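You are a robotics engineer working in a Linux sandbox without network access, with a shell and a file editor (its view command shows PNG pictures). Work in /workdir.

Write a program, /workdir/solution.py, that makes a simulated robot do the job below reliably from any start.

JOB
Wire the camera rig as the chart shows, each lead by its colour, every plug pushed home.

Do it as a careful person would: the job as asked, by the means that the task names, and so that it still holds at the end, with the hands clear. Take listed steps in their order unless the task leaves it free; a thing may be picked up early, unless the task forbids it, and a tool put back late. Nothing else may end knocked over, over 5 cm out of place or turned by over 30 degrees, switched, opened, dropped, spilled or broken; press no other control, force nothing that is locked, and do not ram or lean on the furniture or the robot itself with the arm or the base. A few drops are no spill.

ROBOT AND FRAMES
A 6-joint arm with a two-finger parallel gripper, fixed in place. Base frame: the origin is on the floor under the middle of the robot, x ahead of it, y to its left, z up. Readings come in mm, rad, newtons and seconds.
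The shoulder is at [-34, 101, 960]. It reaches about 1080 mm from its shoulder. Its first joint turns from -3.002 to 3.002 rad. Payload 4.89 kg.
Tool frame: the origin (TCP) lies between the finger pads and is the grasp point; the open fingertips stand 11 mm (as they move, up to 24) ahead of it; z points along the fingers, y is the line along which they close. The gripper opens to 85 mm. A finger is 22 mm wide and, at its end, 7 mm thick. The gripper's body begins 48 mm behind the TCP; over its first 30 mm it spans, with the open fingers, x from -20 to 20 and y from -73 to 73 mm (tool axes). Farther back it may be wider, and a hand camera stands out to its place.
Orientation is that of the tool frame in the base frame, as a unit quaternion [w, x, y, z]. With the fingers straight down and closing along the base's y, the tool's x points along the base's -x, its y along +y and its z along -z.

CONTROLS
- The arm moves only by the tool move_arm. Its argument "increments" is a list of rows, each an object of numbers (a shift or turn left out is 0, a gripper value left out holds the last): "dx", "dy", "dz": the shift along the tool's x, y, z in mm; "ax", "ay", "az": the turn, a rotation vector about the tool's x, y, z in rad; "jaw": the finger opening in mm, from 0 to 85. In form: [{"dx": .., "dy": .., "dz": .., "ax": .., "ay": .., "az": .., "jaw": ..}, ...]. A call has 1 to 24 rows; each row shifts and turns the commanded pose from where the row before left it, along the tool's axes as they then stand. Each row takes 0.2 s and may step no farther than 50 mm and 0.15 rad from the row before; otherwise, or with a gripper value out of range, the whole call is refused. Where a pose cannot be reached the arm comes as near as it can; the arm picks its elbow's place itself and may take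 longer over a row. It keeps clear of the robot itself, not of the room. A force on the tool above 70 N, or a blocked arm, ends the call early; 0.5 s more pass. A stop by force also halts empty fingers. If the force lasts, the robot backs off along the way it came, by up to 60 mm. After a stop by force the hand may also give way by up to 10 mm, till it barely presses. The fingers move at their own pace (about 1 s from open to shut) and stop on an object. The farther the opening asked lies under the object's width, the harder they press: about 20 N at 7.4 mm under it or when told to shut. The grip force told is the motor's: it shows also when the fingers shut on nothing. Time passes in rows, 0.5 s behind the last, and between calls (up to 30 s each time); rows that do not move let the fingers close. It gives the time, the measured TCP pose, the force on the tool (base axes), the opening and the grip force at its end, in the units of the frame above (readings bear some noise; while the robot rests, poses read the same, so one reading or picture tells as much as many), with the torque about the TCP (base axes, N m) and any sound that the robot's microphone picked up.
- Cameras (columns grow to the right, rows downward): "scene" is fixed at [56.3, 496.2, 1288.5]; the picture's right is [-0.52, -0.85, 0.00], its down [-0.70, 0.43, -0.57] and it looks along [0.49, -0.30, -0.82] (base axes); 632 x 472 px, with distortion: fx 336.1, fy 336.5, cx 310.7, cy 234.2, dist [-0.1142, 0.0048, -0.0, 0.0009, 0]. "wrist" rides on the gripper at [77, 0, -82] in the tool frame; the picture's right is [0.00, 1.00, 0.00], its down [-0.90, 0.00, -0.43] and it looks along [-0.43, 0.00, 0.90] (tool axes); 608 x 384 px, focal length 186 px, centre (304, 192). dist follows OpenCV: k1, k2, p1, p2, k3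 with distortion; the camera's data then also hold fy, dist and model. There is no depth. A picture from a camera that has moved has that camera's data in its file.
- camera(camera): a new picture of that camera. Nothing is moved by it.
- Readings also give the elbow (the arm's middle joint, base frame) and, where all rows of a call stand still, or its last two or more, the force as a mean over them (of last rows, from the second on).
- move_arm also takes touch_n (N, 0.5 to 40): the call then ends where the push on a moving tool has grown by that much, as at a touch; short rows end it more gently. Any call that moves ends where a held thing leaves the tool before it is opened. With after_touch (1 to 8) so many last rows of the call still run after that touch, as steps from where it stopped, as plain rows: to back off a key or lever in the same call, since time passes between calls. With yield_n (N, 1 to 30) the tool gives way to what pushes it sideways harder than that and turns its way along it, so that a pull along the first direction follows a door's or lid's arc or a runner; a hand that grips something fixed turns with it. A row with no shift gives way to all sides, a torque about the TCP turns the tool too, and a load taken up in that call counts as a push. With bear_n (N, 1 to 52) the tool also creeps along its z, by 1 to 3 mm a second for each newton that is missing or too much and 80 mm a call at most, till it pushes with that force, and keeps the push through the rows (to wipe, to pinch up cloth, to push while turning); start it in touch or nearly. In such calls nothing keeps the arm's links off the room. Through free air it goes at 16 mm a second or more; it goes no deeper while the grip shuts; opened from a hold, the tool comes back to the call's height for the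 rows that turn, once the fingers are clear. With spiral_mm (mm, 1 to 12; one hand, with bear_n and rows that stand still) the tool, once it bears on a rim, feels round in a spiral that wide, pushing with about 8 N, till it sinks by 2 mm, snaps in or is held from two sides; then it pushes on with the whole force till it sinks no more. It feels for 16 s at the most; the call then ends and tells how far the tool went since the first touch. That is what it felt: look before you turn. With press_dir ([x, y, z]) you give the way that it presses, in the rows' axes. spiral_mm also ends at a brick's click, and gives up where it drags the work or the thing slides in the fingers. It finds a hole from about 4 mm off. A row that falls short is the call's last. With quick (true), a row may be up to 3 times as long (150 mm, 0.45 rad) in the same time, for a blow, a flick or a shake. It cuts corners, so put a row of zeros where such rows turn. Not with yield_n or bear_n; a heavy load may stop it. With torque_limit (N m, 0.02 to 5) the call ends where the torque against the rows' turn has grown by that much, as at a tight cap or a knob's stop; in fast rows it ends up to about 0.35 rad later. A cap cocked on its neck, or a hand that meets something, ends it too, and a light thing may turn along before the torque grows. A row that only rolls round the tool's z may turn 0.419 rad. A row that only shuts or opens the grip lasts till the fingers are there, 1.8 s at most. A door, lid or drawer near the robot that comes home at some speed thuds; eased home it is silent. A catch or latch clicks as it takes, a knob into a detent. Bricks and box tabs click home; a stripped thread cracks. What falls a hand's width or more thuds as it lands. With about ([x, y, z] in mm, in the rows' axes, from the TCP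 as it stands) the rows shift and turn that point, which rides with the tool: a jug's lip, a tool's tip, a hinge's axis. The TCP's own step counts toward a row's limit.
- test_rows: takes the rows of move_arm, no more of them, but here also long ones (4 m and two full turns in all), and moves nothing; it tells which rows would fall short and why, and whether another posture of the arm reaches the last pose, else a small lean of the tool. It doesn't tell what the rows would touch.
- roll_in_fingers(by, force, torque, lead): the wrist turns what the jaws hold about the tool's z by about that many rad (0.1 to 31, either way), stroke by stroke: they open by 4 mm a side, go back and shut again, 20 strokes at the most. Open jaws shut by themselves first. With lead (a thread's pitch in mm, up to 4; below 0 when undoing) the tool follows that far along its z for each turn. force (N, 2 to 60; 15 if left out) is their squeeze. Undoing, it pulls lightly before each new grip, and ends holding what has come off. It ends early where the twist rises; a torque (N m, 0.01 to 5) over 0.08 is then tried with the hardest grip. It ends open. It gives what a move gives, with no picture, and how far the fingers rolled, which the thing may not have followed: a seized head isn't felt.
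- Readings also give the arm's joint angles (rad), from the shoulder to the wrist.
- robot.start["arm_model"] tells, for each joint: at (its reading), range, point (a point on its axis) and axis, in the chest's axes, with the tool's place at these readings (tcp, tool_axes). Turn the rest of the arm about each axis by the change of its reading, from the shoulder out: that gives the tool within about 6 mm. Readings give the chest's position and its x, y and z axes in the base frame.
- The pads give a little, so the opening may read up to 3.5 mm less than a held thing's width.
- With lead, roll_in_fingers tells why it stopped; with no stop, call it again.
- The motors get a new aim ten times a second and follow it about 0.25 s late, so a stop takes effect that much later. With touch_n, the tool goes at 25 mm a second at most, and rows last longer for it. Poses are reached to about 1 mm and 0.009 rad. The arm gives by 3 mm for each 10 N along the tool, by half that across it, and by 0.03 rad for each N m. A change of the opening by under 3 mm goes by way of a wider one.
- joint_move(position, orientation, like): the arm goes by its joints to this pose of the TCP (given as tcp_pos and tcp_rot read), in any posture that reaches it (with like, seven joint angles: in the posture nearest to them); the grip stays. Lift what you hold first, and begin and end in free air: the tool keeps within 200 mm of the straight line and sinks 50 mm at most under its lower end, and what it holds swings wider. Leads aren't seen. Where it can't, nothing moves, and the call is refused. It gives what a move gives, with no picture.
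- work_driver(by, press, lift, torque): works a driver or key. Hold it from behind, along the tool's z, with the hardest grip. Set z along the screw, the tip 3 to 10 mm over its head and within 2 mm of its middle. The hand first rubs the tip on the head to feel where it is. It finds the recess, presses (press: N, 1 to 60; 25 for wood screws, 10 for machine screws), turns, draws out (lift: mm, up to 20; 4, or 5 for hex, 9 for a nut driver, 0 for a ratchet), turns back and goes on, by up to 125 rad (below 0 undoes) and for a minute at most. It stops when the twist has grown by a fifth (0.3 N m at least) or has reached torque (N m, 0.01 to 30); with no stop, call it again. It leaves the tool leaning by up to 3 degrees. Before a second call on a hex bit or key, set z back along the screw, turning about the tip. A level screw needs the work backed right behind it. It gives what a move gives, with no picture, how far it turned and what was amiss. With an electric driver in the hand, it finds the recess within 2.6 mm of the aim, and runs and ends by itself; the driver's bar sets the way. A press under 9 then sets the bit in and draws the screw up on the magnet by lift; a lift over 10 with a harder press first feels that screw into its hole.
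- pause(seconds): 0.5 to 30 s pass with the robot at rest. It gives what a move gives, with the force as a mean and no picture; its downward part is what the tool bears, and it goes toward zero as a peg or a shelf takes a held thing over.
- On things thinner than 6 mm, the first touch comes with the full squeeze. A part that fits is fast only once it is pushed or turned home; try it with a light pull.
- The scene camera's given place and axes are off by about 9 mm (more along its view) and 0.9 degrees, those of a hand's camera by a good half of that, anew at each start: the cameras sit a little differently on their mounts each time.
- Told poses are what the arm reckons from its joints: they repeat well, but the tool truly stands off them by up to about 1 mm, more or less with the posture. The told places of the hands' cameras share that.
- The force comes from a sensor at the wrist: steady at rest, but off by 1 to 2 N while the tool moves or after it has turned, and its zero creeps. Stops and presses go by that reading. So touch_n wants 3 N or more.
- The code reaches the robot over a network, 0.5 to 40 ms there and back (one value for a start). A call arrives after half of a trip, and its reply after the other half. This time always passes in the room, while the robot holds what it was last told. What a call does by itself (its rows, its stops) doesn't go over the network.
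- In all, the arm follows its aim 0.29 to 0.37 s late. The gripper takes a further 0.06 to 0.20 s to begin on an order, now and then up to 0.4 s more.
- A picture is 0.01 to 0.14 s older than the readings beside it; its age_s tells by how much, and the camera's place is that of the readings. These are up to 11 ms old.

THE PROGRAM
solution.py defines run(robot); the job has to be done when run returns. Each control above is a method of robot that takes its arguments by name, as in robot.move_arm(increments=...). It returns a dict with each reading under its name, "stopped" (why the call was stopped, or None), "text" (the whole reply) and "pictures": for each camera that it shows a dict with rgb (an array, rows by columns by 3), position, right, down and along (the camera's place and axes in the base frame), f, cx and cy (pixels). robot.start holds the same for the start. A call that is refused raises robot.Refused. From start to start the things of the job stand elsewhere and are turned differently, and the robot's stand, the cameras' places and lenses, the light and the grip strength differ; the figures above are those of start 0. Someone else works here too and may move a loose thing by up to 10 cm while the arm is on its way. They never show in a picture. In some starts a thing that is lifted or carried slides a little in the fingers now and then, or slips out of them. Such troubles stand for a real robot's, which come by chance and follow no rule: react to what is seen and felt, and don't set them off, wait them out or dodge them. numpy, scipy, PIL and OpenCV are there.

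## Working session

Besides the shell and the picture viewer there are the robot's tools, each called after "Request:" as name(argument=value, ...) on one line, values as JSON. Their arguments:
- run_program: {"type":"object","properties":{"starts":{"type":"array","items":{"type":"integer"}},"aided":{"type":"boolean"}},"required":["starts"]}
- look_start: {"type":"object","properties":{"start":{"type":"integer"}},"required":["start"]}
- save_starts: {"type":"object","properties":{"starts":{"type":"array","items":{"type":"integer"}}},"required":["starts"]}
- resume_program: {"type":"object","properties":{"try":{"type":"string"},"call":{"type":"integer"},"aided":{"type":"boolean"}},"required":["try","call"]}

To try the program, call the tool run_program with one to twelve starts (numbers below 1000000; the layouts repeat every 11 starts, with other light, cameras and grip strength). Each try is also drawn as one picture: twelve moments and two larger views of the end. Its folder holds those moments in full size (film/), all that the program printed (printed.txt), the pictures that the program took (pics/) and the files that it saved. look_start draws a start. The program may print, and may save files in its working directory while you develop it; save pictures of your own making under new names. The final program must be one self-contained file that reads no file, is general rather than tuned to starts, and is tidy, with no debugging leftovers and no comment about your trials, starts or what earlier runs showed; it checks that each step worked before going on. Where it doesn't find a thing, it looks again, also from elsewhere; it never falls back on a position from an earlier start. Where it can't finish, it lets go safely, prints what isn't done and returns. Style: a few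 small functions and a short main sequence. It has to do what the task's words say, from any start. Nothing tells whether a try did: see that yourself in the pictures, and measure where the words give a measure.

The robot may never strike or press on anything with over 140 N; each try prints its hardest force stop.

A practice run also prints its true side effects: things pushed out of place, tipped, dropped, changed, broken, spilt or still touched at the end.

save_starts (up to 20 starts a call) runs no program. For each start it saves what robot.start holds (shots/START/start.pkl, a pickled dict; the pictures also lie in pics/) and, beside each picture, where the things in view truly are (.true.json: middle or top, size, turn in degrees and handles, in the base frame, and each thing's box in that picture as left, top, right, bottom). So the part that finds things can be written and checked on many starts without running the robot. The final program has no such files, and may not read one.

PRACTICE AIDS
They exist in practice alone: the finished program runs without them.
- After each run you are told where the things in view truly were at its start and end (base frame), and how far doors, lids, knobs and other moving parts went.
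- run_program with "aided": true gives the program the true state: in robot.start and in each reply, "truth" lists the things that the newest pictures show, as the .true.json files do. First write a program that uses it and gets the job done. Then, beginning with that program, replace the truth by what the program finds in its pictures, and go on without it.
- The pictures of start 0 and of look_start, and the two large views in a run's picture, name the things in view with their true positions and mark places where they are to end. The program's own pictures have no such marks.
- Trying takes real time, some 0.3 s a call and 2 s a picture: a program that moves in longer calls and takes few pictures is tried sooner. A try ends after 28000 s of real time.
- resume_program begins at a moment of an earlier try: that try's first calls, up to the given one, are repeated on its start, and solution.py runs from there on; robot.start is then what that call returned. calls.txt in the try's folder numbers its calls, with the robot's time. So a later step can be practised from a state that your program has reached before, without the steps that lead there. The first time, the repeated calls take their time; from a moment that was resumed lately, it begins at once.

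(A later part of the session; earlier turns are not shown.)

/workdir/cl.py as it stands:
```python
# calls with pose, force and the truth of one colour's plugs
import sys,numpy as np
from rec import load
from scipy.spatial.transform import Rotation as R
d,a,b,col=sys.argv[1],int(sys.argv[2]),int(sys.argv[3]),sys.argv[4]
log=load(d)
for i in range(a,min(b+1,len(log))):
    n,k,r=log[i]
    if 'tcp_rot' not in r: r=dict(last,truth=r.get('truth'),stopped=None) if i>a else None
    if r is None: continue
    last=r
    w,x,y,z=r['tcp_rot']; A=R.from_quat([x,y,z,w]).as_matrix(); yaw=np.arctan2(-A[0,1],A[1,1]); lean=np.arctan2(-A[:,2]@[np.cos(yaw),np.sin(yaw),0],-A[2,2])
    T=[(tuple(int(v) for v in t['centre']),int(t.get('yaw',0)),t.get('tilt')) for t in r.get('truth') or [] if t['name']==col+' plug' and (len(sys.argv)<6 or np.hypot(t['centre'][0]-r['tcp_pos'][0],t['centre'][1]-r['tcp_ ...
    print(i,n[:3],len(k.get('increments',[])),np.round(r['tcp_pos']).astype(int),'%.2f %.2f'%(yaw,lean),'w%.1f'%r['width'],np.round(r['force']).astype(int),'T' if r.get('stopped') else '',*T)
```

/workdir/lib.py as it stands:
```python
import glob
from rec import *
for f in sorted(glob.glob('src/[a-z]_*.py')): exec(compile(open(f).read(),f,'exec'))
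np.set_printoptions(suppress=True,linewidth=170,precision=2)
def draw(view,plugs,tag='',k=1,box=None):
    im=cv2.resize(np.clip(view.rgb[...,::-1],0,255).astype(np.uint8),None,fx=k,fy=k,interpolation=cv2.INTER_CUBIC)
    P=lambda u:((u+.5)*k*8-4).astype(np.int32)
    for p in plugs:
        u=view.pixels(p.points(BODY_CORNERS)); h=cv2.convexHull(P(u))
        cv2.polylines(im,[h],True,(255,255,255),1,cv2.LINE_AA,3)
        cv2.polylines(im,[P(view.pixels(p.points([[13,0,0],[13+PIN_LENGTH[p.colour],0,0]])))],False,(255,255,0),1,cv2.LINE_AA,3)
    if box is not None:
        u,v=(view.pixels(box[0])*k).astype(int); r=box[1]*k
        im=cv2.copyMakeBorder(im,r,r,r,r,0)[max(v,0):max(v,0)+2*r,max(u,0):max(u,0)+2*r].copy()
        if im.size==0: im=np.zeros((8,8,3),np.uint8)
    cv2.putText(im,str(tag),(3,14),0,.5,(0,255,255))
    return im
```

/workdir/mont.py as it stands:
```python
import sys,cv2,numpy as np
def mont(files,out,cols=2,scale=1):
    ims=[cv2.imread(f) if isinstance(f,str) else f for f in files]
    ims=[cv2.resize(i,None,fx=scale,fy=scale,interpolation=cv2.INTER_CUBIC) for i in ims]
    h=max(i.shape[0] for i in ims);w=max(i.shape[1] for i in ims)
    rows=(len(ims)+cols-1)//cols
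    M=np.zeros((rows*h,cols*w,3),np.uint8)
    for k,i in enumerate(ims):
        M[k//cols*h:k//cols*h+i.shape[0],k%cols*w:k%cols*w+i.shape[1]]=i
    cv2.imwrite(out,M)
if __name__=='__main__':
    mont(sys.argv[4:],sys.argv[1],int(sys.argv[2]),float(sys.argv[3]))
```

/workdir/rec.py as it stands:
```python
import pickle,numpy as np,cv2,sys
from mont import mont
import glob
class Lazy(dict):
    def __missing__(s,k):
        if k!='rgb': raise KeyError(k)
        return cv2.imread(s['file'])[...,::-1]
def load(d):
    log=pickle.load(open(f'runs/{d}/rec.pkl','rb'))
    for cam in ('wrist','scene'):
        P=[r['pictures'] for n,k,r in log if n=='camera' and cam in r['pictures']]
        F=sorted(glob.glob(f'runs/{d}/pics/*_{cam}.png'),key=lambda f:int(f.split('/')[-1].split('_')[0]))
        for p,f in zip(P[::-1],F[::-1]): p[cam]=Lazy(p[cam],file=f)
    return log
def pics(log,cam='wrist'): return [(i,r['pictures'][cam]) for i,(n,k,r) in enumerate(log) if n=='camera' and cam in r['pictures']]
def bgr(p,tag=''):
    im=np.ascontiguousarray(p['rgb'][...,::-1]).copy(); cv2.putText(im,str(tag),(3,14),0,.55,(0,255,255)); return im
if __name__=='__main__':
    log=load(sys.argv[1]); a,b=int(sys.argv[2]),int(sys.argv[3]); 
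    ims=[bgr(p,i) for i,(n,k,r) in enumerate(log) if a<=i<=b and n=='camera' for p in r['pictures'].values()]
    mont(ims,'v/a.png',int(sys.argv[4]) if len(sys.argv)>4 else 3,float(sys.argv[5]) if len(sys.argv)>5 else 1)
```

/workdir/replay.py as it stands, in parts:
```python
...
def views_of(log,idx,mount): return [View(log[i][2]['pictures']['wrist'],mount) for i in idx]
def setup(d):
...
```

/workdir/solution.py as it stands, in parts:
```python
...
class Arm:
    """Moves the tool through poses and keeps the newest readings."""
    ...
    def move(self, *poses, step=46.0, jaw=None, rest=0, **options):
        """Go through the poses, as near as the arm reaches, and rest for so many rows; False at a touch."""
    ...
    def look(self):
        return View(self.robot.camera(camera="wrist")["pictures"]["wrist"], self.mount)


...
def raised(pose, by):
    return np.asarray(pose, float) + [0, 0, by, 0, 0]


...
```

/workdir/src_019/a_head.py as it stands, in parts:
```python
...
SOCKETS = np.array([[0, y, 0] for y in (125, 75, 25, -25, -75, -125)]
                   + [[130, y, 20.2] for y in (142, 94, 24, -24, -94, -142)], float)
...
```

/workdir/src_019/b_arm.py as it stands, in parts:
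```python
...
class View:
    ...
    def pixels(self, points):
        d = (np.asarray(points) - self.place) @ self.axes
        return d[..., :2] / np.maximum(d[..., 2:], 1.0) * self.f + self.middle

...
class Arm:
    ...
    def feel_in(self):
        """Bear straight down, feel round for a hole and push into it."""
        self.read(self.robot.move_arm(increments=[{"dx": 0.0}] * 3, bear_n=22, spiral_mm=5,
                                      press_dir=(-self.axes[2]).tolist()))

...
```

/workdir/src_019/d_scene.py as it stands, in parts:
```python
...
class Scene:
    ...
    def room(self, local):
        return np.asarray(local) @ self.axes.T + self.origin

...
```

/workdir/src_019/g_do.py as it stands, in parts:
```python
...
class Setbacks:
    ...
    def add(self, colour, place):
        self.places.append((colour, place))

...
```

View /workdir/v/a.png

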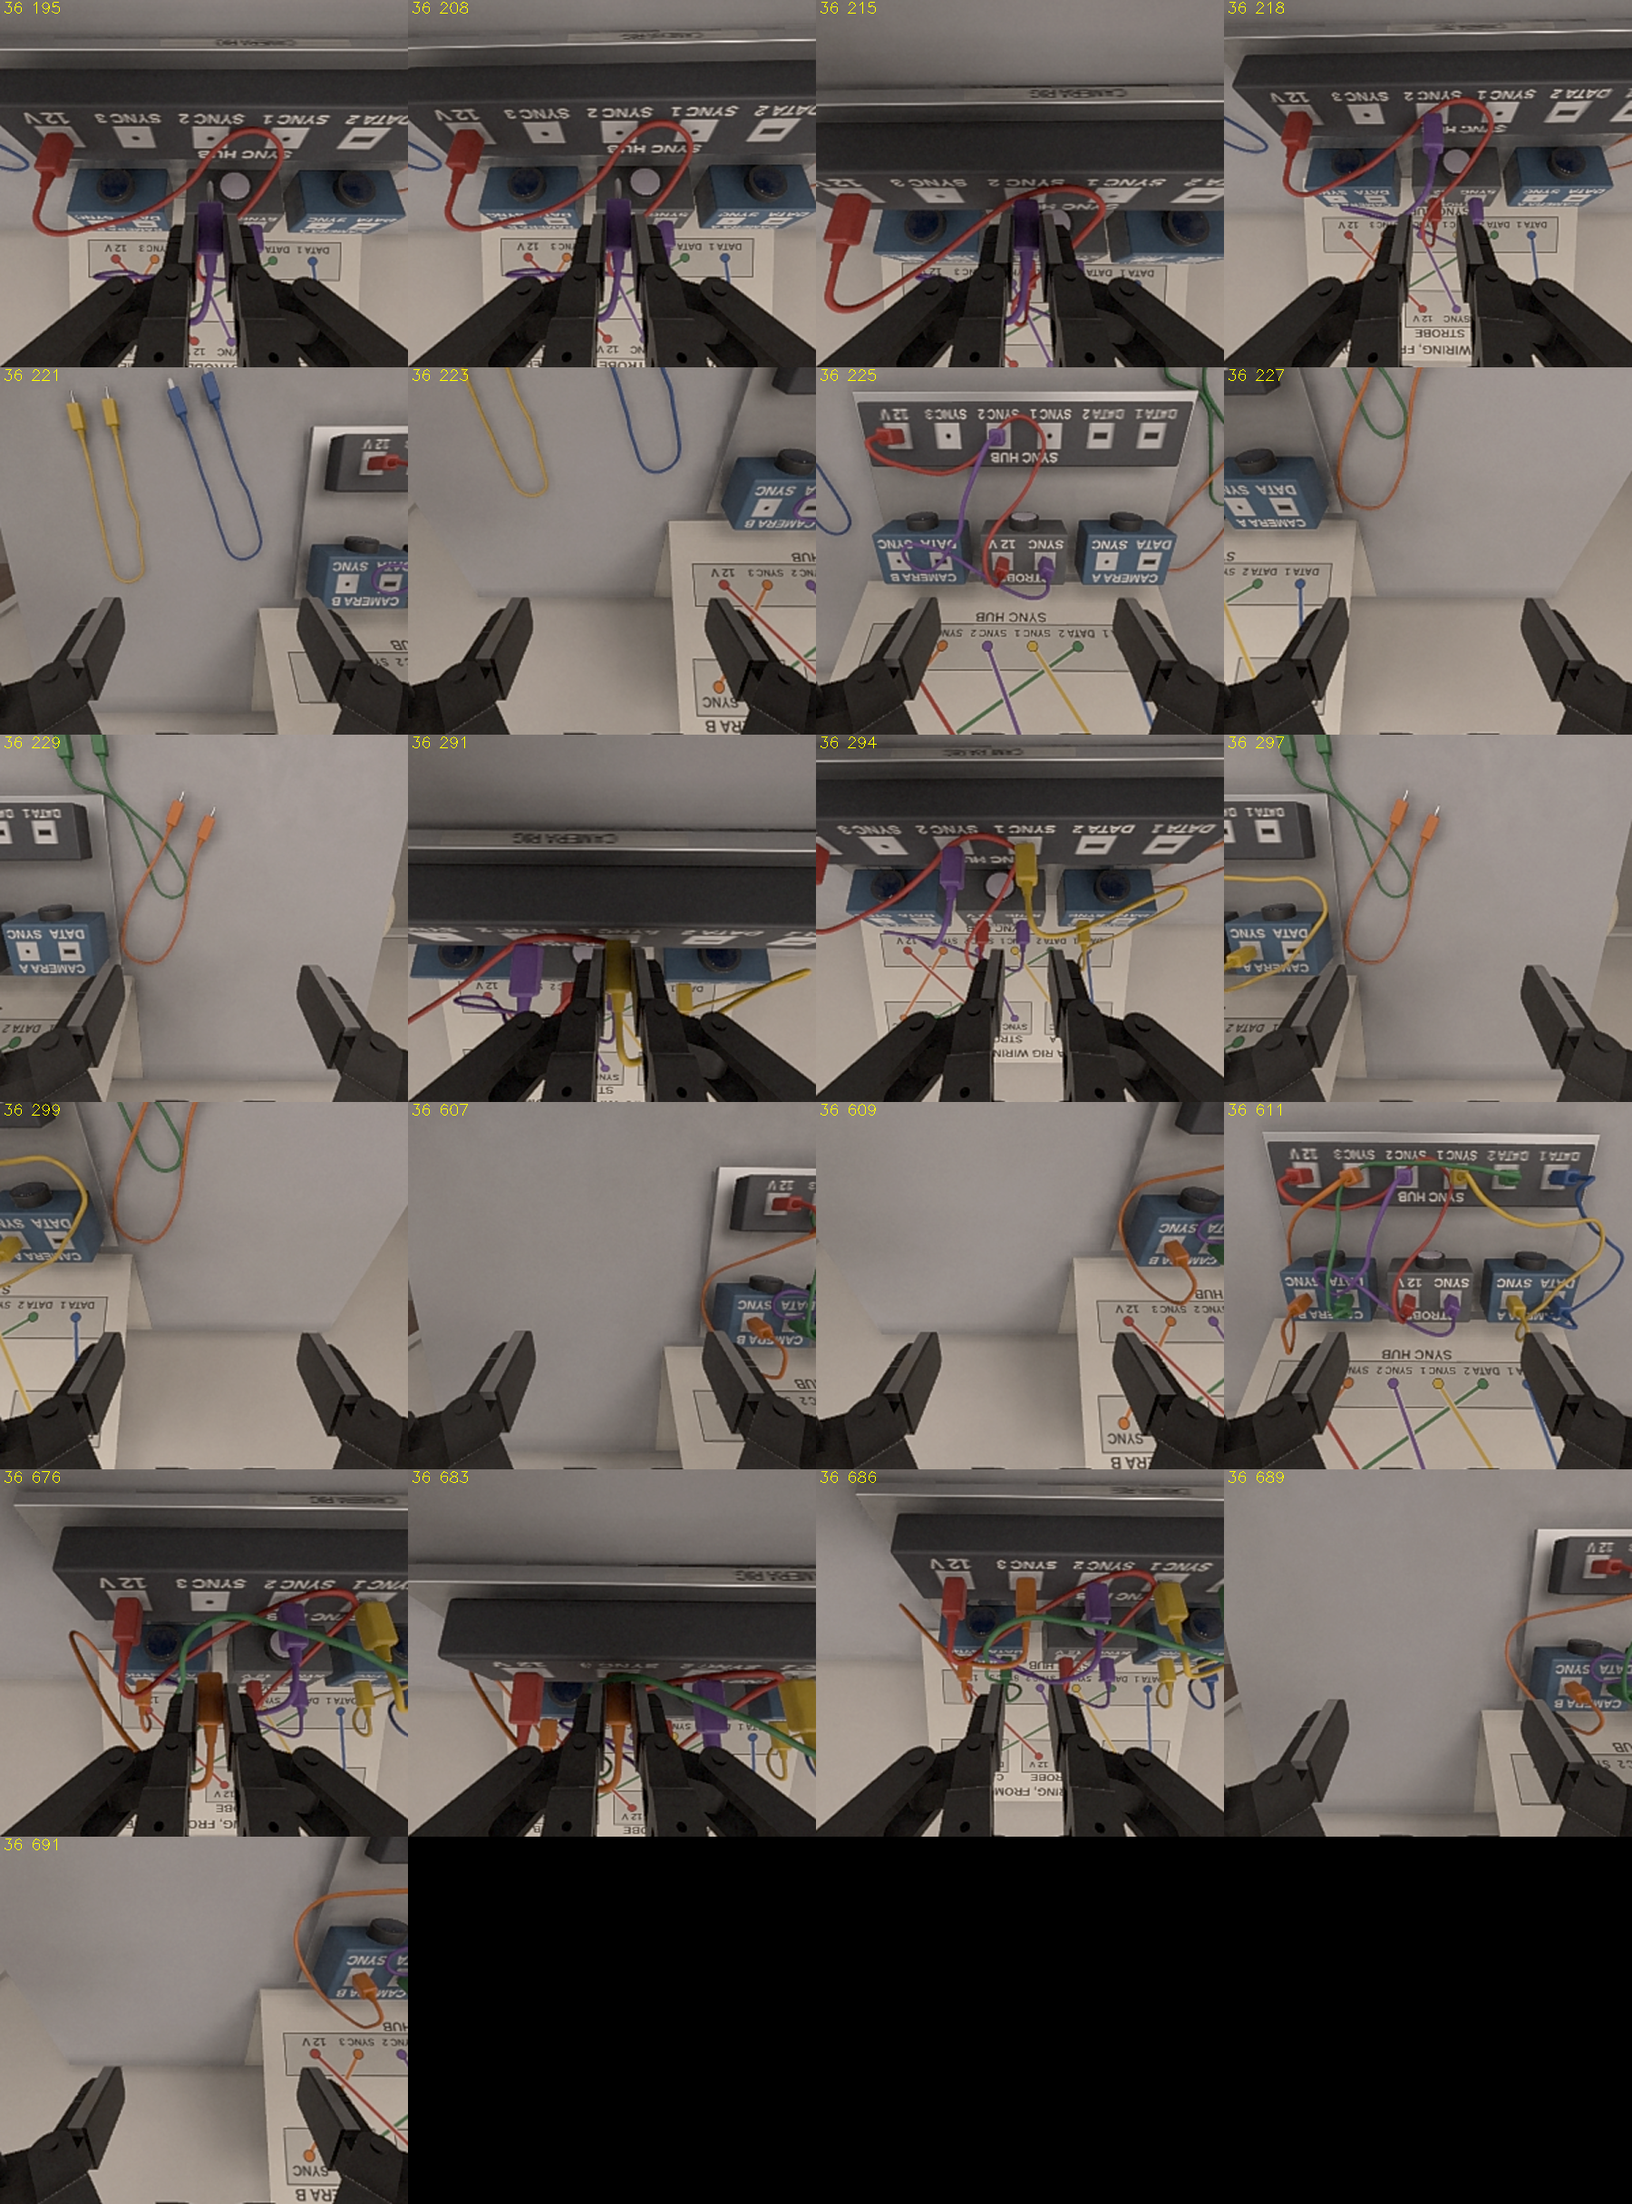

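```bash
cd /workdir && cat sq.py; cat > t24.py <<'E'
# rectified hover pictures before each push
from replay import *
import os
ims=[]
for d in sys.argv[1:]:
    log,P,steps,mount,scene=setup(d); n0=0; seen=set()
    for j in P:
        fi=[i for i in range(j+1,min(j+8,len(log))) if 'spiral_mm' in log[i][1]]
        if not fi or any(log[i][0]=='camera' for i in range(j+1,fi[0])): continue
        r=log[fi[0]][2]; w,x,y,z=r['tcp_rot']; A=Rotation.from_quat([x,y,z,w]).as_matrix()
        k=np.argmin(np.linalg.norm((scene.sockets-(np.array(r['tcp_pos'])+25*A[:,2]))[:,:2],axis=1))
        if k in seen: continue
        seen.add(k)
        v=views_of(log,[j],mount)[0]
        g=scene.room(SOCKETS[k]+np.stack(np.broadcast_arrays(np.arange(36,-36,-.5)[:,None],np.arange(36,-36,-.5)[None],2.),-1))
        im=cv2.remap(v.rgb*scene.gain,v.pixels(g).astype(np.float32),None,cv2.INTER_CUBIC)
        im=(255*(np.clip(im[...,::-1],0,255)/255)**.7).astype(np.uint8).copy()
        cv2.putText(im,'%s %d s%d%s'%(d[-2:],j,k,'' if r.get('heard')=='snap' else ' X'),(3,14),0,.45,(0,255,255)); ims.append(im)
    while len(ims)%12: ims.append(np.zeros_like(ims[0]))
mont(ims,'v/a.png',12,1)
E
python3 t24.py 019_start{23,26,29,30,32,35,36} 015_start{22,24,27,28,31}
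```

```text
# the picture at the socket for each insertion whose first push failed (or given calls)
from rec import *
ims=[]
for a in sys.argv[1:]:
    d,r=a.split(':'); log=load(d)
    for c in map(int,r.split(',')):
        i,p=[x for x in pics(log) if x[0]<=c][-1]
        im=(255*(p['rgb'][90:260,204:404,::-1]/255.)**.7).astype(np.uint8); im=cv2.resize(im,None,fx=2.4,fy=2.4,interpolation=cv2.INTER_CUBIC)
        cv2.putText(im,d[-2:]+' '+str(i),(3,14),0,.55,(0,255,255)); ims.append(im)
mont(ims,'v/a.png',4,1)
```

View /workdir/v/a.png

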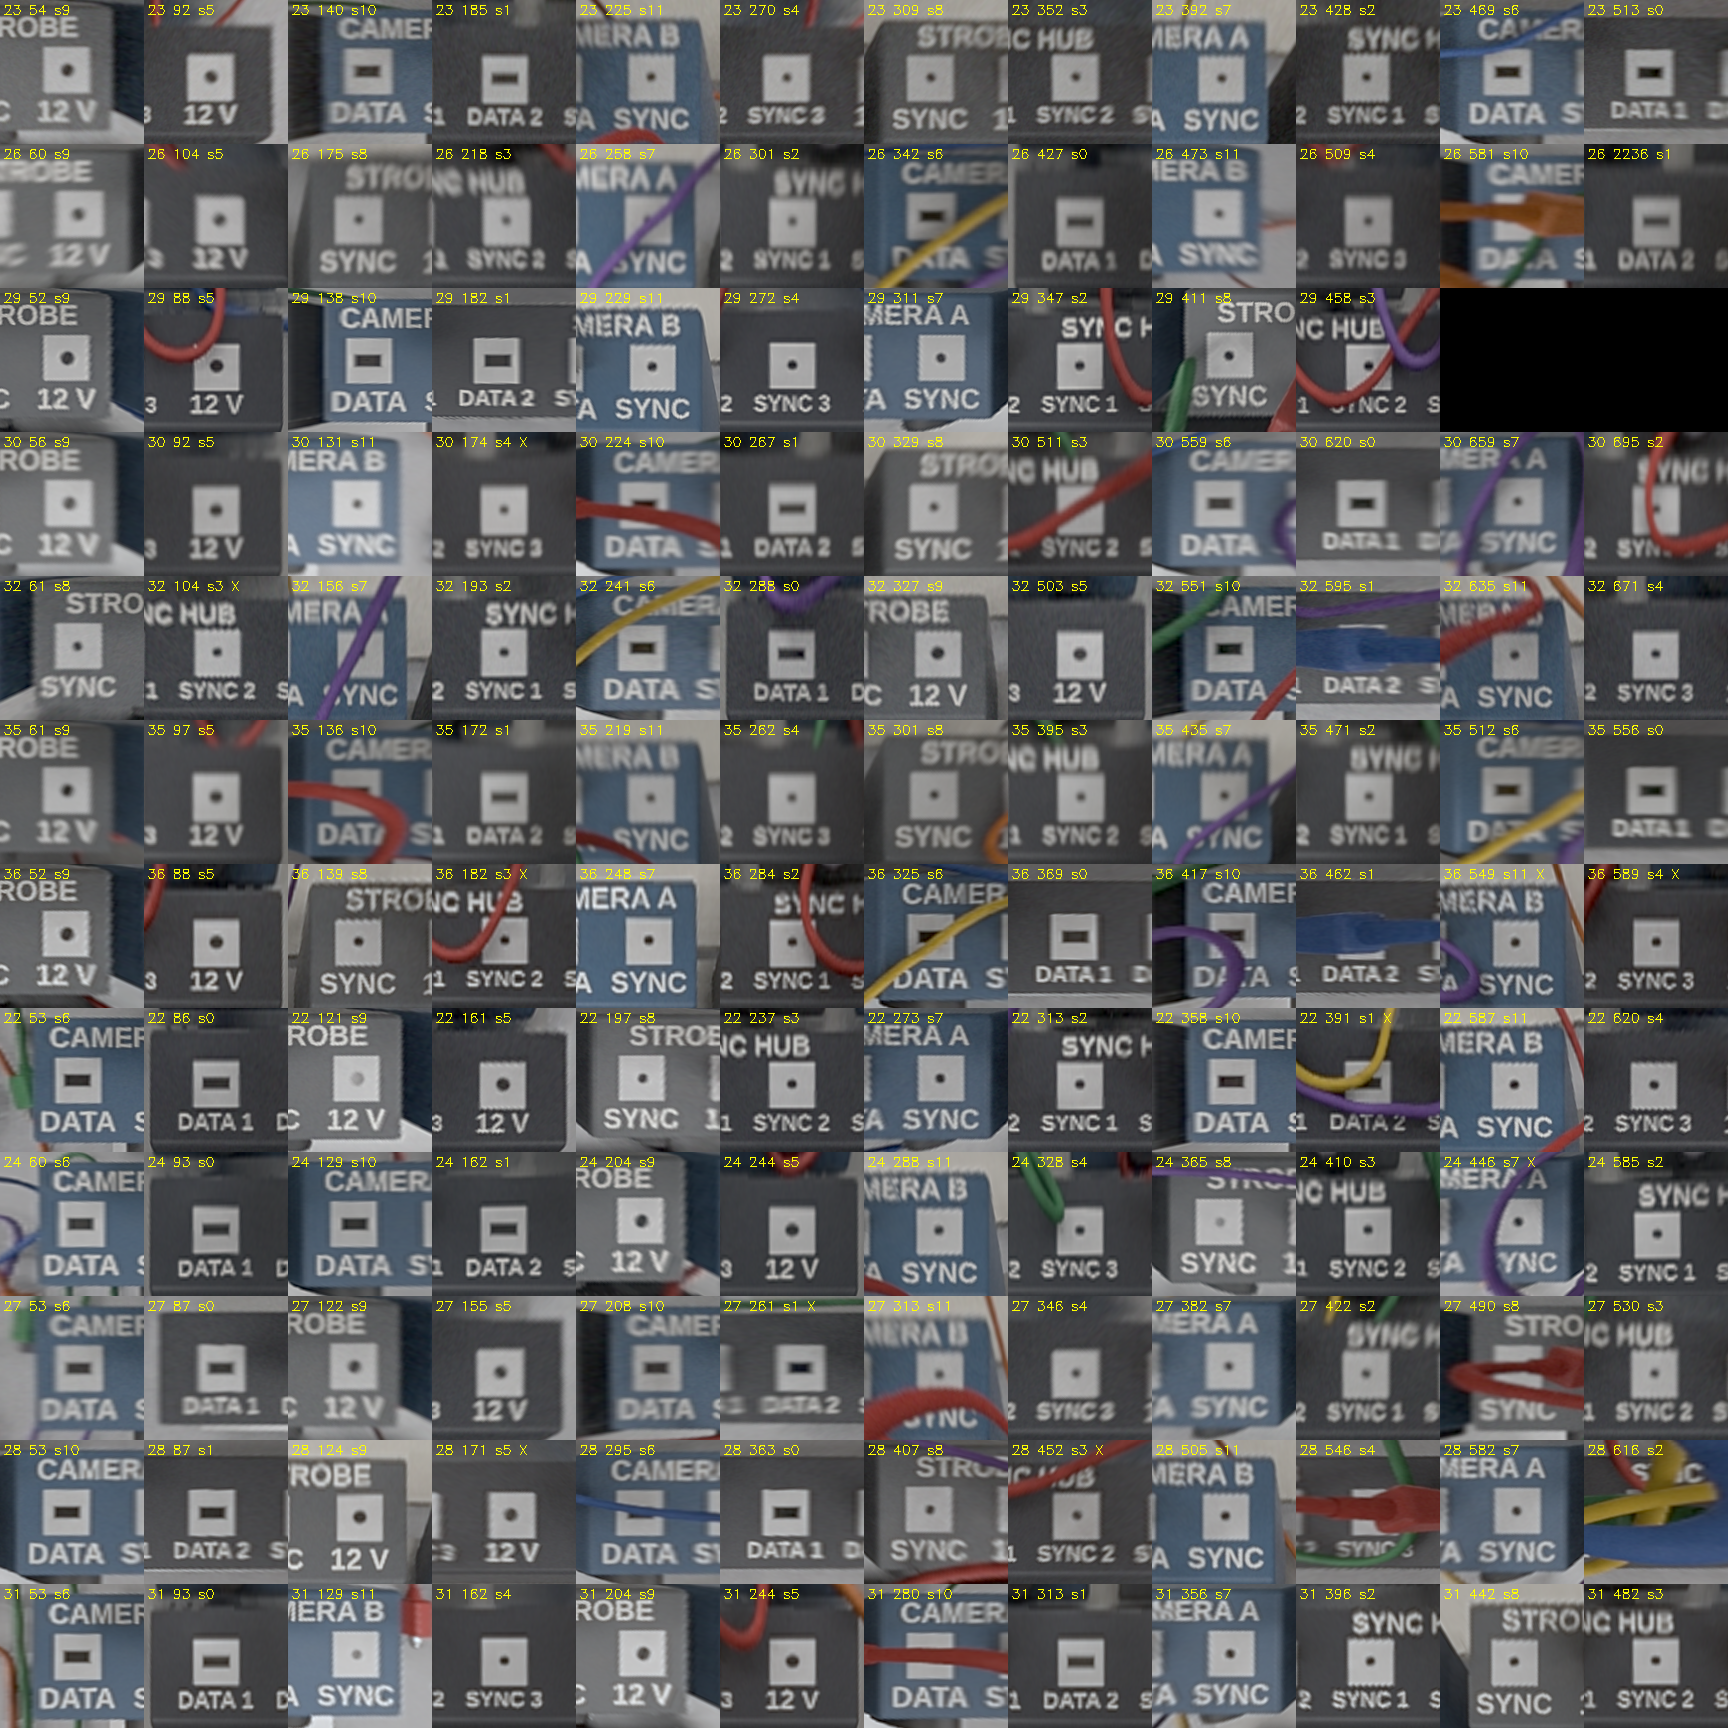

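```bash
cd /workdir && cat exp.py; sed -n 178,190p runs/019_start36/calls.txt | cut -c1-200; cat src/dev.py | head -3
```

```text
def run(robot):
    np.set_printoptions(suppress=True, precision=1, linewidth=200)
    arm = Arm(robot)
    pose = raised(arm.pose, -32)
    arm.look()
    arm.move(raised(pose, 14), step=15)
    arm.move(raised(pose, 2), step=4, touch_n=6)
    arm.look()
    ring = [raised(pose, 2.5) + [*14 * flat(a), 0, 0] for a in np.arange(13) * np.pi / 6]
    print(arm.move(*ring, raised(pose, 2), step=8, touch_n=6), arm.reply["clock"])
    arm.look()
    arm.feel_in()
    print(arm.reply.get("heard"), arm.place - pose[:3], arm.reply.get("the tool went since the first touch"))
    arm.look()
    let_go(arm)
    arm.look()
178 323.3 s move_arm
179 327.4 s move_arm
180 327.4 s camera
181 330.7 s move_arm
182 330.7 s camera
183 331.9 s move_arm
184 333.8 s move_arm
185 334.6 s move_arm
186 339.0 s move_arm
187 340.1 s move_arm
188 343.3 s move_arm
189 344.4 s move_arm
190 345.3 s move_arm


_run = run
```

```bash
cd /workdir && cat > exp.py <<'E'

def run(robot):
    np.set_printoptions(suppress=True, precision=1, linewidth=200)
    arm = Arm(robot)
    hover = arm.pose.copy()
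    pose = raised(arm.pose, -32 + 0.8)
    arm.look()
    def stroke(*pts):
        ps = [pose + [x, y, 1.3, 0, 0] for x, y in pts]
        arm.move(raised(ps[0], 20), step=15)
        arm.move(ps[0], step=4, touch_n=6)
        print(arm.move(*ps[1:], step=8, touch_n=9), arm.reply["force"])
        arm.look()
        arm.move(raised(ps[-1], 30), hover, step=15, rest=3)
        arm.look()
    stroke((0, -8), (0, 18))
    stroke((0, -8), (0, 38))
    stroke((-24, 20), (25, 20))
    stroke((-24, 20), (55, 20))
    robot.pause(seconds=10)
    arm.look()
E
cat src/[a-z]_*.py exp.py > solution.py
```

```text
(no output)
```

Request:
resume_program(try="019_start36", call=182, aided=true)

```text
start 36: the program ran to its end; ended at 373 s after 27 calls; force stops 0; side effects: rig purple lead b is still touched; picture: runs/020_start36/film.png
truly, at the start (base frame, mm): blue lead middle [737.0, -197.0, 743.0]; blue plug middle [631.0, -257.0, 747.0], turned 70.0 degrees; blue plug middle [618.0, -220.0, 747.0], turned -71.0 degrees; green lead middle [700.0, 292.0, 743.0]; green plug middle [605.0, 217.0, 747.0], turned -93.0 degrees; green plug middle [602.0, 257.0, 747.0], turned -154.0 degrees; yellow lead middle [764.0, -341.0, 743.0]; yellow plug middle [644.0, -374.0, 747.0], turned -14.0 degrees; yellow plug middle [640.0, -334.0, 747.0], turned -25.0 degrees; purple lead middle [875.0, 438.0, 743.0]; purple plug middle [762.0, 488.0, 747.0], turned -53.0 degrees; purple plug middle [784.0, 522.0, 747.0], turned -64.0 degrees; orange lead middle [795.0, 311.0, 743.0]; orange plug middle [675.0, 339.0, 747.0], turned -22.0 degrees; orange plug middle [691.0, 376.0, 747.0], turned -19.0 degrees; red lead middle [730.0, -128.0, 743.0]
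truly, at the end (base frame, mm): blue lead middle [737.0, -197.0, 743.0]; blue plug middle [618.0, -220.0, 747.0], turned -2.0 degrees; green lead middle [700.0, 292.0, 743.0]; green plug middle [605.0, 217.0, 747.0], turned -93.0 degrees; green plug middle [602.0, 257.0, 747.0], turned 142.0 degrees; yellow lead middle [764.0, -341.0, 743.0]; purple lead middle [792.0, 19.0, 865.0]; purple plug middle [828.0, 101.0, 816.0], turned -22.0 degrees; purple plug middle [696.0, 52.0, 840.0], turned -90.0 degrees; orange lead middle [795.0, 311.0, 743.0]; orange plug middle [675.0, 339.0, 747.0], turned -22.0 degrees; orange plug middle [691.0, 376.0, 747.0], turned -38.0 degrees; red lead middle [754.0, 39.0, 812.0]; red plug middle [829.0, 53.0, 818.0], turned -112.0 degrees; red plug middle [698.0, -48.0, 798.0], turned 0.0 degrees; camera rig middle [767.0, 77.0, 772.0], turned -90.0 degrees
True [0.1, -1.0, -1.0]
True [0.2, -0.3, -0.3]
True [-0.5, -0.8, -0.5]
True [-0.7, 0.2, -0.2]
```

```bash
cd /workdir && cat > pv2.py <<'E'
import sys,glob,cv2,numpy as np
from mont import mont
F=sorted(glob.glob(f'runs/{sys.argv[1]}/pics/*_wrist.png'),key=lambda f:int(f.split('/')[-1].split('_')[0]))[-int(sys.argv[2]):]
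ims=[]
for f in F:
    im=cv2.imread(f)[90:260,170:440]; im=cv2.resize((255*(im/255.)**.7).astype(np.uint8),None,fx=1.6,fy=1.6,interpolation=cv2.INTER_CUBIC); cv2.putText(im,f.split('/')[-1][:4],(3,14),0,.55,(0,255,255)); ims.append(im)
mont(ims,'v/a.png',4,1)
E
python3 pv2.py 020_start36 10
```

```text
(no output)
```

View /workdir/v/a.png

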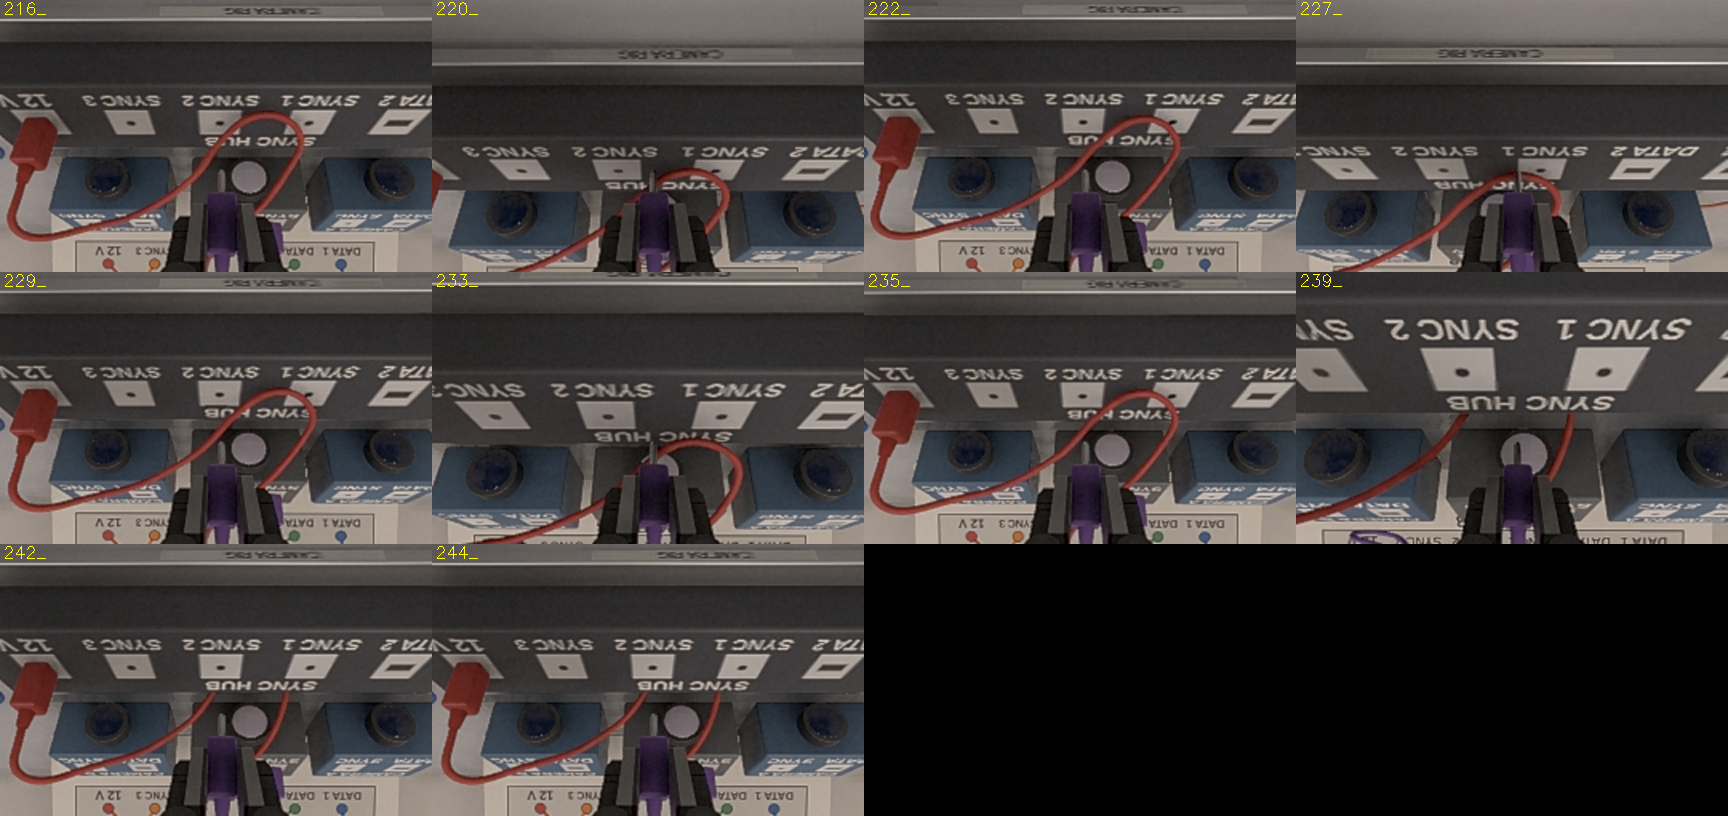

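```bash
cd /workdir && python3 lg.py 019_start23 019_start30 019_start32 019_start35 | cut -c1-230
```

```text
== 019_start23
36 n0 re(580,-159,748,-159,1,0) c0.00/0.05 L0.92 t0.6 in9y-2.0OK10.5
76 n1 re(775,-202,747,-61,2,4) L0.8 t-0.4 in5y-0.8OK10.7
114 n2 gr(682,344,748,-170,0,5) >604,338,-170,L0.8 T t1.7 in10y1.6OK10.3
162 n3 gr(754,-146,747,-89,5,12) >688,-238,-175,L0.92 T t0.9 in1y0.0OK10.2
207 n4 or(581,410,747,163,-0,2) L0.92 t1.5 in11y0.4OK14.7
247 n5 or(788,-224,746,-65,2,4) >796,-298,-65,L0.8 t0.2 in4y-0.8OK15.5
292 n6 pu(528,506,748,-153,-0,3) L0.8 t-0.3 in8y-0.8OK15.1
331 n7 pu(627,375,748,134,1,-2) >628,386,135,L0.8 t1.5 in3y-0.8OK15.0
374 n8 ye(621,-316,748,151,-0,-3) L0.92 t2.2 in7y-0.4OK14.9
414 n9 ye(599,408,747,139,0,-1) L0.92 t2.2 in2y-0.4OK15.4
450 n10 bl(519,-216,747,-164,0,2) L1.05 sq? t1.2 in6y-1.6OK9.6
491 n11 bl(624,466,747,78,1,-8) >604,458,78,L0.8 t2.5 in0y-1.6OK10.2
535 n12 |All six leads are connected.
== 019_start30
38 n0 re(670,-205,746,-169,1,-0) L0.92 t0.4 in9y-2.0OK10.3
78 n1 re(673,-235,746,-143,1,-1) L0.92 sq? t0.4 in5y0.0OK10.1
114 n2 or(621,368,746,178,0,0) L0.92 t0.6 in11y-2.0OK14.7
153 n3 or(779,-389,748,-96,11,5) >826,-395,-96,L0.8 T t0.7 in4y0.0FAIL d9.0 s7.7 in4y0.0OK12.3
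200 n4 gr(754,319,746,-144,0,-2) >742,337,-92,L0.92 a(4,-1) sq? t1.6 in10y-1.6OK9.7
246 n5 gr(729,-337,748,-117,11,6) c0.00/0.07 >634,-287,-117,L0.8 a(5,-1) t1.0 in1y0.0OK10.2
289 n6 pu(741,486,746,103,0,-7) c0.08/0.06 c0.08/0.06 >778,481,103,L0.92 |no grip [ 0.1 -0.5 3.5 0. 0. ] 18.4
312 n6 pu(713,472,746,103,0,-4) L0.92 t1.3 in8y-0.8OK14.8
351 n7 pu(758,310,751,118,24,-3) >718,337,118,L0.92 T T
378 n7 pu(725,324,746,133,1,-3) L0.92 T T |no grip [-0.3 0.7 10. 0. 0. ] 18.4 >730,325,133,L0.92 T
415 n7 pu(730,324,747,133,1,-2) L0.92 T T |no grip [-0.1 0. 9.5 -0. 0. ] 18.9 >706,325,133,L0.92 T T
452 n7 pu(713,316,747,139,1,0) L0.92 T T |no grip [-0.4 0.2 4.9 -0. 0. ] 18.4 >682,313,139,L0.92 T T
491 n7 pu(682,312,747,142,2,0) L0.92 T T sq? t-0.5 in3y0.0OK15.0
533 n8 bl(711,-288,747,170,2,-1) >670,-299,170,L0.8 T a(2,-0) t1.3 in6y-1.6OK10.2
581 n9 bl(805,415,748,117,1,-8) L0.8 |[591] STOP stopped in row 8: the held thing left the tool; the command |mishap stopped in row 8: the held thing left the tool; the commande
605 n9 bl(809,409,748,117,2,-9) L0.8 t1.8 in0y-1.6OK10.4
642 n10 ye(629,-359,747,-160,0,-0) L1.05 t1.1 in7y2.0OK15.5
681 n11 ye(772,416,747,87,1,-5) L0.8 sq? t1.6 in2y0.0OK15.0
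717 n12 |All six leads are connected.
== 019_start32
38 n0 pu(708,445,747,170,1,-2) >685,434,153,L0.8 T t1.0 in8y2.0OK14.6
83 n1 pu(773,389,748,109,10,-7) >793,374,109,L0.92 T a(4,0) t-0.1 in3y0.4FAIL d11.9 s11.2 in3y0.4OK12.0
130 n2 ye(710,-406,747,154,0,-4) >685,-274,154,L0.8 T sq? t0.8 in7y0.0OK14.6
178 n3 ye(804,396,749,117,2,-8) L0.92 t1.3 in2y0.0OK15.1
215 n4 bl(768,-279,746,146,1,-3) >733,-274,112,L0.8 T a(2,-1) t0.8 in6y-1.6OK10.6 SHORT
264 n5 bl(812,402,747,118,10,-7) >817,422,118,L0.92 T SHORT SHORT SHORT t4.0 in0y0.0OK13.8
310 n6 re(648,-201,747,176,1,-2) L1.05 t1.7 in9y0.4OK9.9
349 n7 re(802,-206,747,-125,0,1) >769,-226,-125,L0.92 T
376 n7 re(768,-226,746,-126,1,0) L0.92 T T |no grip [ 0.3 -0. 15.2 -0. 0. ] 18.8 >769,-226,-126,L0.92 T
413 n7 re(769,-226,747,-126,1,-1) L0.92 T T |no grip [ 0.5 -0.8 14.7 0. 0. ] 18.5 >769,-226,-126,L0.92 T T
450 n7 |start over red |[453] HEARD pop t4.1 in9y0.4OK10.3
482 n7 re(868,-217,747,-94,1,7) >853,-250,-95,L0.8 T a(2,-0) t1.8 in5y0.0OK10.0
525 n8 gr(784,283,747,168,1,7) >757,398,134,L0.92 t1.0 in10y1.6OK10.0
573 n9 gr(791,-242,749,-101,12,11) >781,-250,-101,L0.8 T sq? t2.9 in1y-1.6OK9.8
617 n10 or(699,367,746,155,1,-4) L0.8 t1.3 in11y0.4OK14.7
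657 n11 or(803,-315,747,-104,1,5) L0.8 t2.5 in4y0.0OK14.6
693 n12 |All six leads are connected.
== 019_start35
38 n0 re(732,-214,746,-174,0,6) >642,-205,-174,L0.92 T t-0.3 in9y-2.0OK10.2
83 n1 re(621,-223,746,-115,0,4) L0.92 t-0.3 in5y0.0OK10.4
119 n2 gr(620,324,746,-178,-0,-0) L1.05 sq? t1.2 in10y-1.6OK10.4
158 n3 gr(608,-256,746,-129,2,9) L0.8 t0.3 in1y0.0OK10.2
194 n4 or(693,362,747,-145,1,5) >654,323,-145,L0.8 T t0.2 in11y0.4OK15.0
241 n5 or(702,-331,750,-111,9,-16) >738,-361,-111,L0.8 t1.1 in4y0.0OK15.1
284 n6 pu(600,499,746,153,-0,0) L1.05 t1.0 in8y-0.8OK14.6
323 n7 pu(728,344,751,102,23,-4) >702,371,102,L0.92 T a(-12,1) T a(-3,0) T a(-2,-0) |no grip [-1.6 16.3 0.3 0. 0. ] 24.9
364 n7 pu(707,352,746,119,-0,-2) L0.92 T T |no grip [-0.2 0.6 14. -0. 0. ] 18.4 >702,347,119,L0.8 T a(2,2) t1.6 in3y0.0OK14.9
417 n8 ye(592,-361,747,156,-0,0) L0.92 sq? t1.5 in7y-0.4OK14.4
457 n9 ye(734,376,746,104,0,-4) L0.8 t2.0 in2y0.0OK14.9
493 n10 bl(712,-247,746,-177,0,2) L0.8 t0.7 in6y-1.6OK10.3
534 n11 bl(730,390,746,108,1,-2) >726,395,108,L0.8 T a(2,2) t2.6 in0y-1.6OK10.3
578 n12 |All six leads are connected.
```

```bash
cd /workdir && python3 cl.py 019_start30 170 186 orange 90; python3 cl.py 019_start32 102 116 purple 90;  python3 cl.py 019_start32 376 396 red 90; python3 cl.py 019_start30 378 398 purple 90; python3 cl.py 019_start32 284 300 blue 90
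```

```text
170 mov 24 [ 764 -270  945] 0.42 -0.07 w14.0 [ 0 -3 -2]  ((765, -270, 919), 114, 33)
171 mov 20 [ 686  -54 1069] -0.15 -0.55 w14.0 [-1 -3 -3]  ((700, -56, 1046), 81, 5)
172 cam 0 [ 686  -54 1069] -0.15 -0.55 w14.0 [-1 -3 -3]  ((700, -56, 1046), 81, 5)
173 mov 13 [650 -25 860] -0.05 -0.77 w14.0 [ 0 -3 -2]  ((668, -26, 840), 87, 7)
174 cam 0 [650 -25 860] -0.05 -0.77 w14.0 [ 0 -3 -2]  ((668, -26, 840), 87, 7)
175 mov 2 [664 -25 841] -0.05 -0.77 w14.0 [ 0 -3 -1]  ((682, -26, 821), 87, 7)
176 mov 6 [664 -26 829] -0.05 -0.77 w14.0 [0 0 1] T ((682, -26, 809), 87, 7)
177 mov 1 [664 -26 830] -0.05 -0.77 w14.0 [0 0 0]  ((682, -26, 810), 87, 7)
178 mov 13 [664 -25 830] -0.05 -0.77 w14.0 [0 0 0]  ((682, -26, 810), 87, 7)
179 mov 2 [650 -24 831] -0.04 -0.77 w14.0 [1 0 0]  ((669, -25, 811), 87, 7)
180 mov 3 [648 -24 820] -0.04 -0.80 w14.0 [1 0 2] T ((667, -25, 801), 88, 9)
181 mov 1 [648 -24 820] -0.04 -0.80 w17.6 [0 1 0]  ((670, -26, 801), 82, 1)
182 mov 1 [648 -24 824] -0.04 -0.80 w17.6 [0 1 0]  ((670, -26, 801), 82, 1)
183 mov 1 [648 -24 824] -0.04 -0.80 w14.0 [0 1 0]  ((670, -25, 801), 86, 1)
184 mov 3 [647 -23 817] -0.11 -0.84 w14.0 [1 0 2] T ((670, -25, 796), 83, 3)
185 cam 0 [647 -23 817] -0.11 -0.84 w14.0 [1 0 2]  ((670, -25, 796), 83, 3)
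186 mov 1 [647 -23 817] -0.11 -0.84 w22.7 [0 0 0]  ((670, -25, 796), 83, 1)
103 mov 13 [697  37 864] 0.33 -0.65 w14.0 [1 2 1]  ((714, 43, 842), 19, 4)
104 cam 0 [697  37 864] 0.33 -0.65 w14.0 [1 2 1]  ((714, 43, 842), 19, 4)
105 mov 2 [712  36 844] 0.33 -0.65 w14.0 [0 2 1]  ((728, 42, 821), 19, 4)
106 mov 6 [711  36 832] 0.33 -0.65 w14.0 [0 0 1] T ((728, 42, 809), 19, 5)
107 mov 1 [711  36 832] 0.33 -0.65 w14.0 [ 1  0 -1]  ((728, 42, 810), 19, 4)
108 mov 13 [711  35 833] 0.33 -0.65 w14.0 [0 0 1]  ((728, 41, 811), 19, 4)
109 mov 2 [697  37 833] 0.33 -0.65 w14.0 [0 0 0]  ((714, 43, 811), 19, 4)
110 mov 3 [695  35 820] 0.33 -0.70 w14.0 [ 0 -1  2] T ((712, 41, 798), 19, 7)
111 mov 1 [695  35 820] 0.33 -0.70 w18.0 [-1  0  1]  ((715, 42, 798), 20, 0)
112 mov 1 [694  35 824] 0.33 -0.69 w18.0 [0 0 1]  ((715, 42, 798), 20, 0)
113 mov 1 [694  35 824] 0.33 -0.69 w14.0 [0 0 1]  ((715, 42, 798), 20, 1)
114 mov 3 [694  34 820] 0.34 -0.75 w14.0 [1 0 0] T ((714, 42, 796), 19, 1)
115 cam 0 [694  34 820] 0.34 -0.75 w14.0 [1 0 0]  ((714, 42, 796), 19, 1)
116 mov 1 [694  34 820] 0.34 -0.75 w22.8 [-1  0  1]  ((715, 42, 796), 19, 1)
376 mov 19 [ 847 -219  802] 0.95 0.00 w22.8 [0 0 0] 
377 cam 0 [ 847 -219  802] 0.95 0.00 w22.8 [0 0 0] 
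378 mov 10 [ 749 -149  802] 0.95 0.00 w22.8 [0 0 0] 
379 cam 0 [ 749 -149  802] 0.95 0.00 w22.8 [0 0 0] 
380 mov 15 [ 778 -213  795] 0.95 0.92 w22.8 [-2  1 -1] 
381 cam 0 [ 778 -213  795] 0.95 0.92 w22.8 [-2  1 -1] 
382 mov 1 [ 778 -211  782] 0.95 0.92 w22.8 [-2  2 -1] 
383 mov 4 [ 778 -212  781] 0.95 0.91 w22.8 [ 0 -2  2] T
384 mov 1 [ 778 -212  781] 0.95 0.92 w22.8 [ 0 -2  0] 
385 mov 1 [ 779 -212  781] 0.95 0.92 w18.8 [0 0 0] 
386 mov 4 [ 778 -212  781] 0.95 0.91 w18.8 [0 0 1] T
387 mov 1 [ 778 -212  781] 0.94 0.91 w18.8 [ 0 -2  1] 
388 mov 1 [ 778 -212  781] 0.95 0.92 w26.8 [-1 -2  2] 
389 mov 5 [ 790 -196  851] 0.95 0.92 w26.8 [0 0 0] 
390 mov 12 [ 768 -226  797] 0.95 0.00 w22.8 [ 2 -3  0] 
391 cam 0 [ 768 -226  797] 0.95 0.00 w22.8 [ 2 -3  0] 
392 mov 1 [ 769 -224  782] 0.95 0.00 w22.8 [ 2 -2  1] 
393 mov 4 [ 770 -224  767] 0.95 0.00 w22.8 [0 0 1] 
394 mov 1 [ 770 -224  767] 0.95 0.00 w14.0 [ 0 -1  1] 
395 cam 0 [ 770 -224  767] 0.95 0.00 w14.0 [ 0 -1  1] 
396 mov 7 [ 768 -224  776] 0.95 0.00 w14.0 [0 0 0] 
378 mov 17 [717 247 805] -0.82 0.00 w23.5 [1 0 0]  ((725, 326, 747), -113, 90)
379 cam 0 [717 247 805] -0.82 0.00 w23.5 [1 0 0]  ((725, 326, 747), -113, 90)
380 mov 10 [805 326 802] -0.82 0.00 w23.5 [1 0 0]  ((725, 326, 747), -113, 90)
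381 cam 0 [805 326 802] -0.82 0.00 w23.5 [1 0 0]  ((725, 326, 747), -113, 90)
382 mov 11 [736 311 796] -0.82 0.92 w23.5 [0 1 0]  ((725, 326, 747), -113, 90)
383 cam 0 [736 311 796] -0.82 0.92 w23.5 [0 1 0]  ((725, 326, 747), -113, 90)
384 mov 1 [737 311 781] -0.82 0.93 w23.5 [1 1 0]  ((725, 326, 747), -113, 90)
385 mov 4 [737 312 777] -0.82 0.92 w23.5 [ 0  0 -1] T ((725, 326, 747), -113, 90)
386 mov 1 [737 312 777] -0.82 0.92 w23.5 [ 0  0 -1]  ((725, 326, 747), -113, 90)
387 mov 1 [737 312 777] -0.82 0.92 w18.4 [ 0  0 -1]  ((725, 326, 747), -113, 90)
388 mov 3 [737 312 775] -0.82 0.91 w18.4 [0 1 1] T ((725, 326, 747), -113, 90)
389 mov 1 [737 312 775] -0.82 0.92 w18.4 [0 2 2]  ((725, 326, 747), -113, 90)
390 mov 1 [737 312 776] -0.81 0.92 w27.5 [-1  2  2]  ((725, 326, 747), -113, 90)
391 mov 5 [750 296 845] -0.82 0.92 w27.5 [0 0 0]  ((725, 326, 747), -113, 90)
392 mov 12 [726 324 797] -0.82 0.01 w23.5 [ 1 -1  2]  ((725, 326, 747), -113, 90)
393 cam 0 [726 324 797] -0.82 0.01 w23.5 [ 1 -1  2]  ((725, 326, 747), -113, 90)
394 mov 1 [727 322 782] -0.82 0.00 w23.5 [ 1 -1  1]  ((725, 326, 747), -113, 90)
395 mov 4 [727 323 766] -0.82 0.01 w23.5 [0 0 0]  ((725, 326, 747), -113, 90)
396 mov 1 [727 322 766] -0.83 0.01 w14.0 [0 0 0]  ((724, 325, 747), 173, 90)
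397 cam 0 [727 322 766] -0.83 0.01 w14.0 [0 0 0]  ((724, 325, 747), 173, 90)
398 mov 7 [730 324 776] -0.82 0.00 w14.0 [0 0 0]  ((728, 327, 757), 176, 90)
284 mov 24 [752 307 995] 0.01 -0.44 w14.0 [ 1  2 -1]  ((767, 308, 977), -89, 13)
285 mov 11 [ 743  188 1069] 0.15 -0.55 w14.0 [0 2 0]  ((760, 191, 1053), -81, 6)
286 cam 0 [ 743  188 1069] 0.15 -0.55 w14.0 [0 2 0]  ((760, 191, 1053), -81, 6)
287 mov 13 [705 194 853] -0.05 -0.66 w14.0 [0 2 0]  ((723, 193, 838), -93, 0)
288 cam 0 [705 194 853] -0.05 -0.66 w14.0 [0 2 0]  ((723, 193, 838), -93, 0)
289 mov 2 [719 193 833] -0.05 -0.66 w14.0 [0 1 0]  ((737, 193, 819), -93, 0)
290 mov 6 [720 193 825] -0.05 -0.66 w14.0 [-1  0  2] T ((738, 192, 811), -93, 0)
291 mov 1 [719 193 826] -0.05 -0.66 w14.0 [0 1 2]  ((738, 192, 812), -93, 0)
292 mov 13 [718 193 825] -0.05 -0.66 w14.0 [-1 -1  0]  ((737, 192, 811), -93, 0)
293 mov 2 [705 193 826] -0.05 -0.66 w14.0 [ 0  0 -1]  ((723, 192, 813), -93, 0)
294 mov 3 [703 193 811] -0.07 -0.71 w14.0 [0 0 2] T ((723, 192, 798), -94, 3)
295 cam 0 [703 193 811] -0.07 -0.71 w14.0 [0 0 2]  ((723, 192, 798), -94, 3)
296 mov 1 [703 193 810] -0.07 -0.71 w22.8 [-1  0  0]  ((723, 192, 798), -93, 1)
297 mov 5 [688 194 884] -0.07 -0.71 w22.8 [-1  0 -1]  ((723, 192, 798), -93, 1)
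298 cam 0 [688 194 884] -0.07 -0.71 w22.8 [-1  0 -1]  ((723, 192, 798), -93, 1)
299 mov 11 [791 368 970] -0.00 0.15 w22.8 [-2  1  0] 
300 mov 2 [792 367 970] -0.00 0.15 w85.2 [-2  1 -1] 
```

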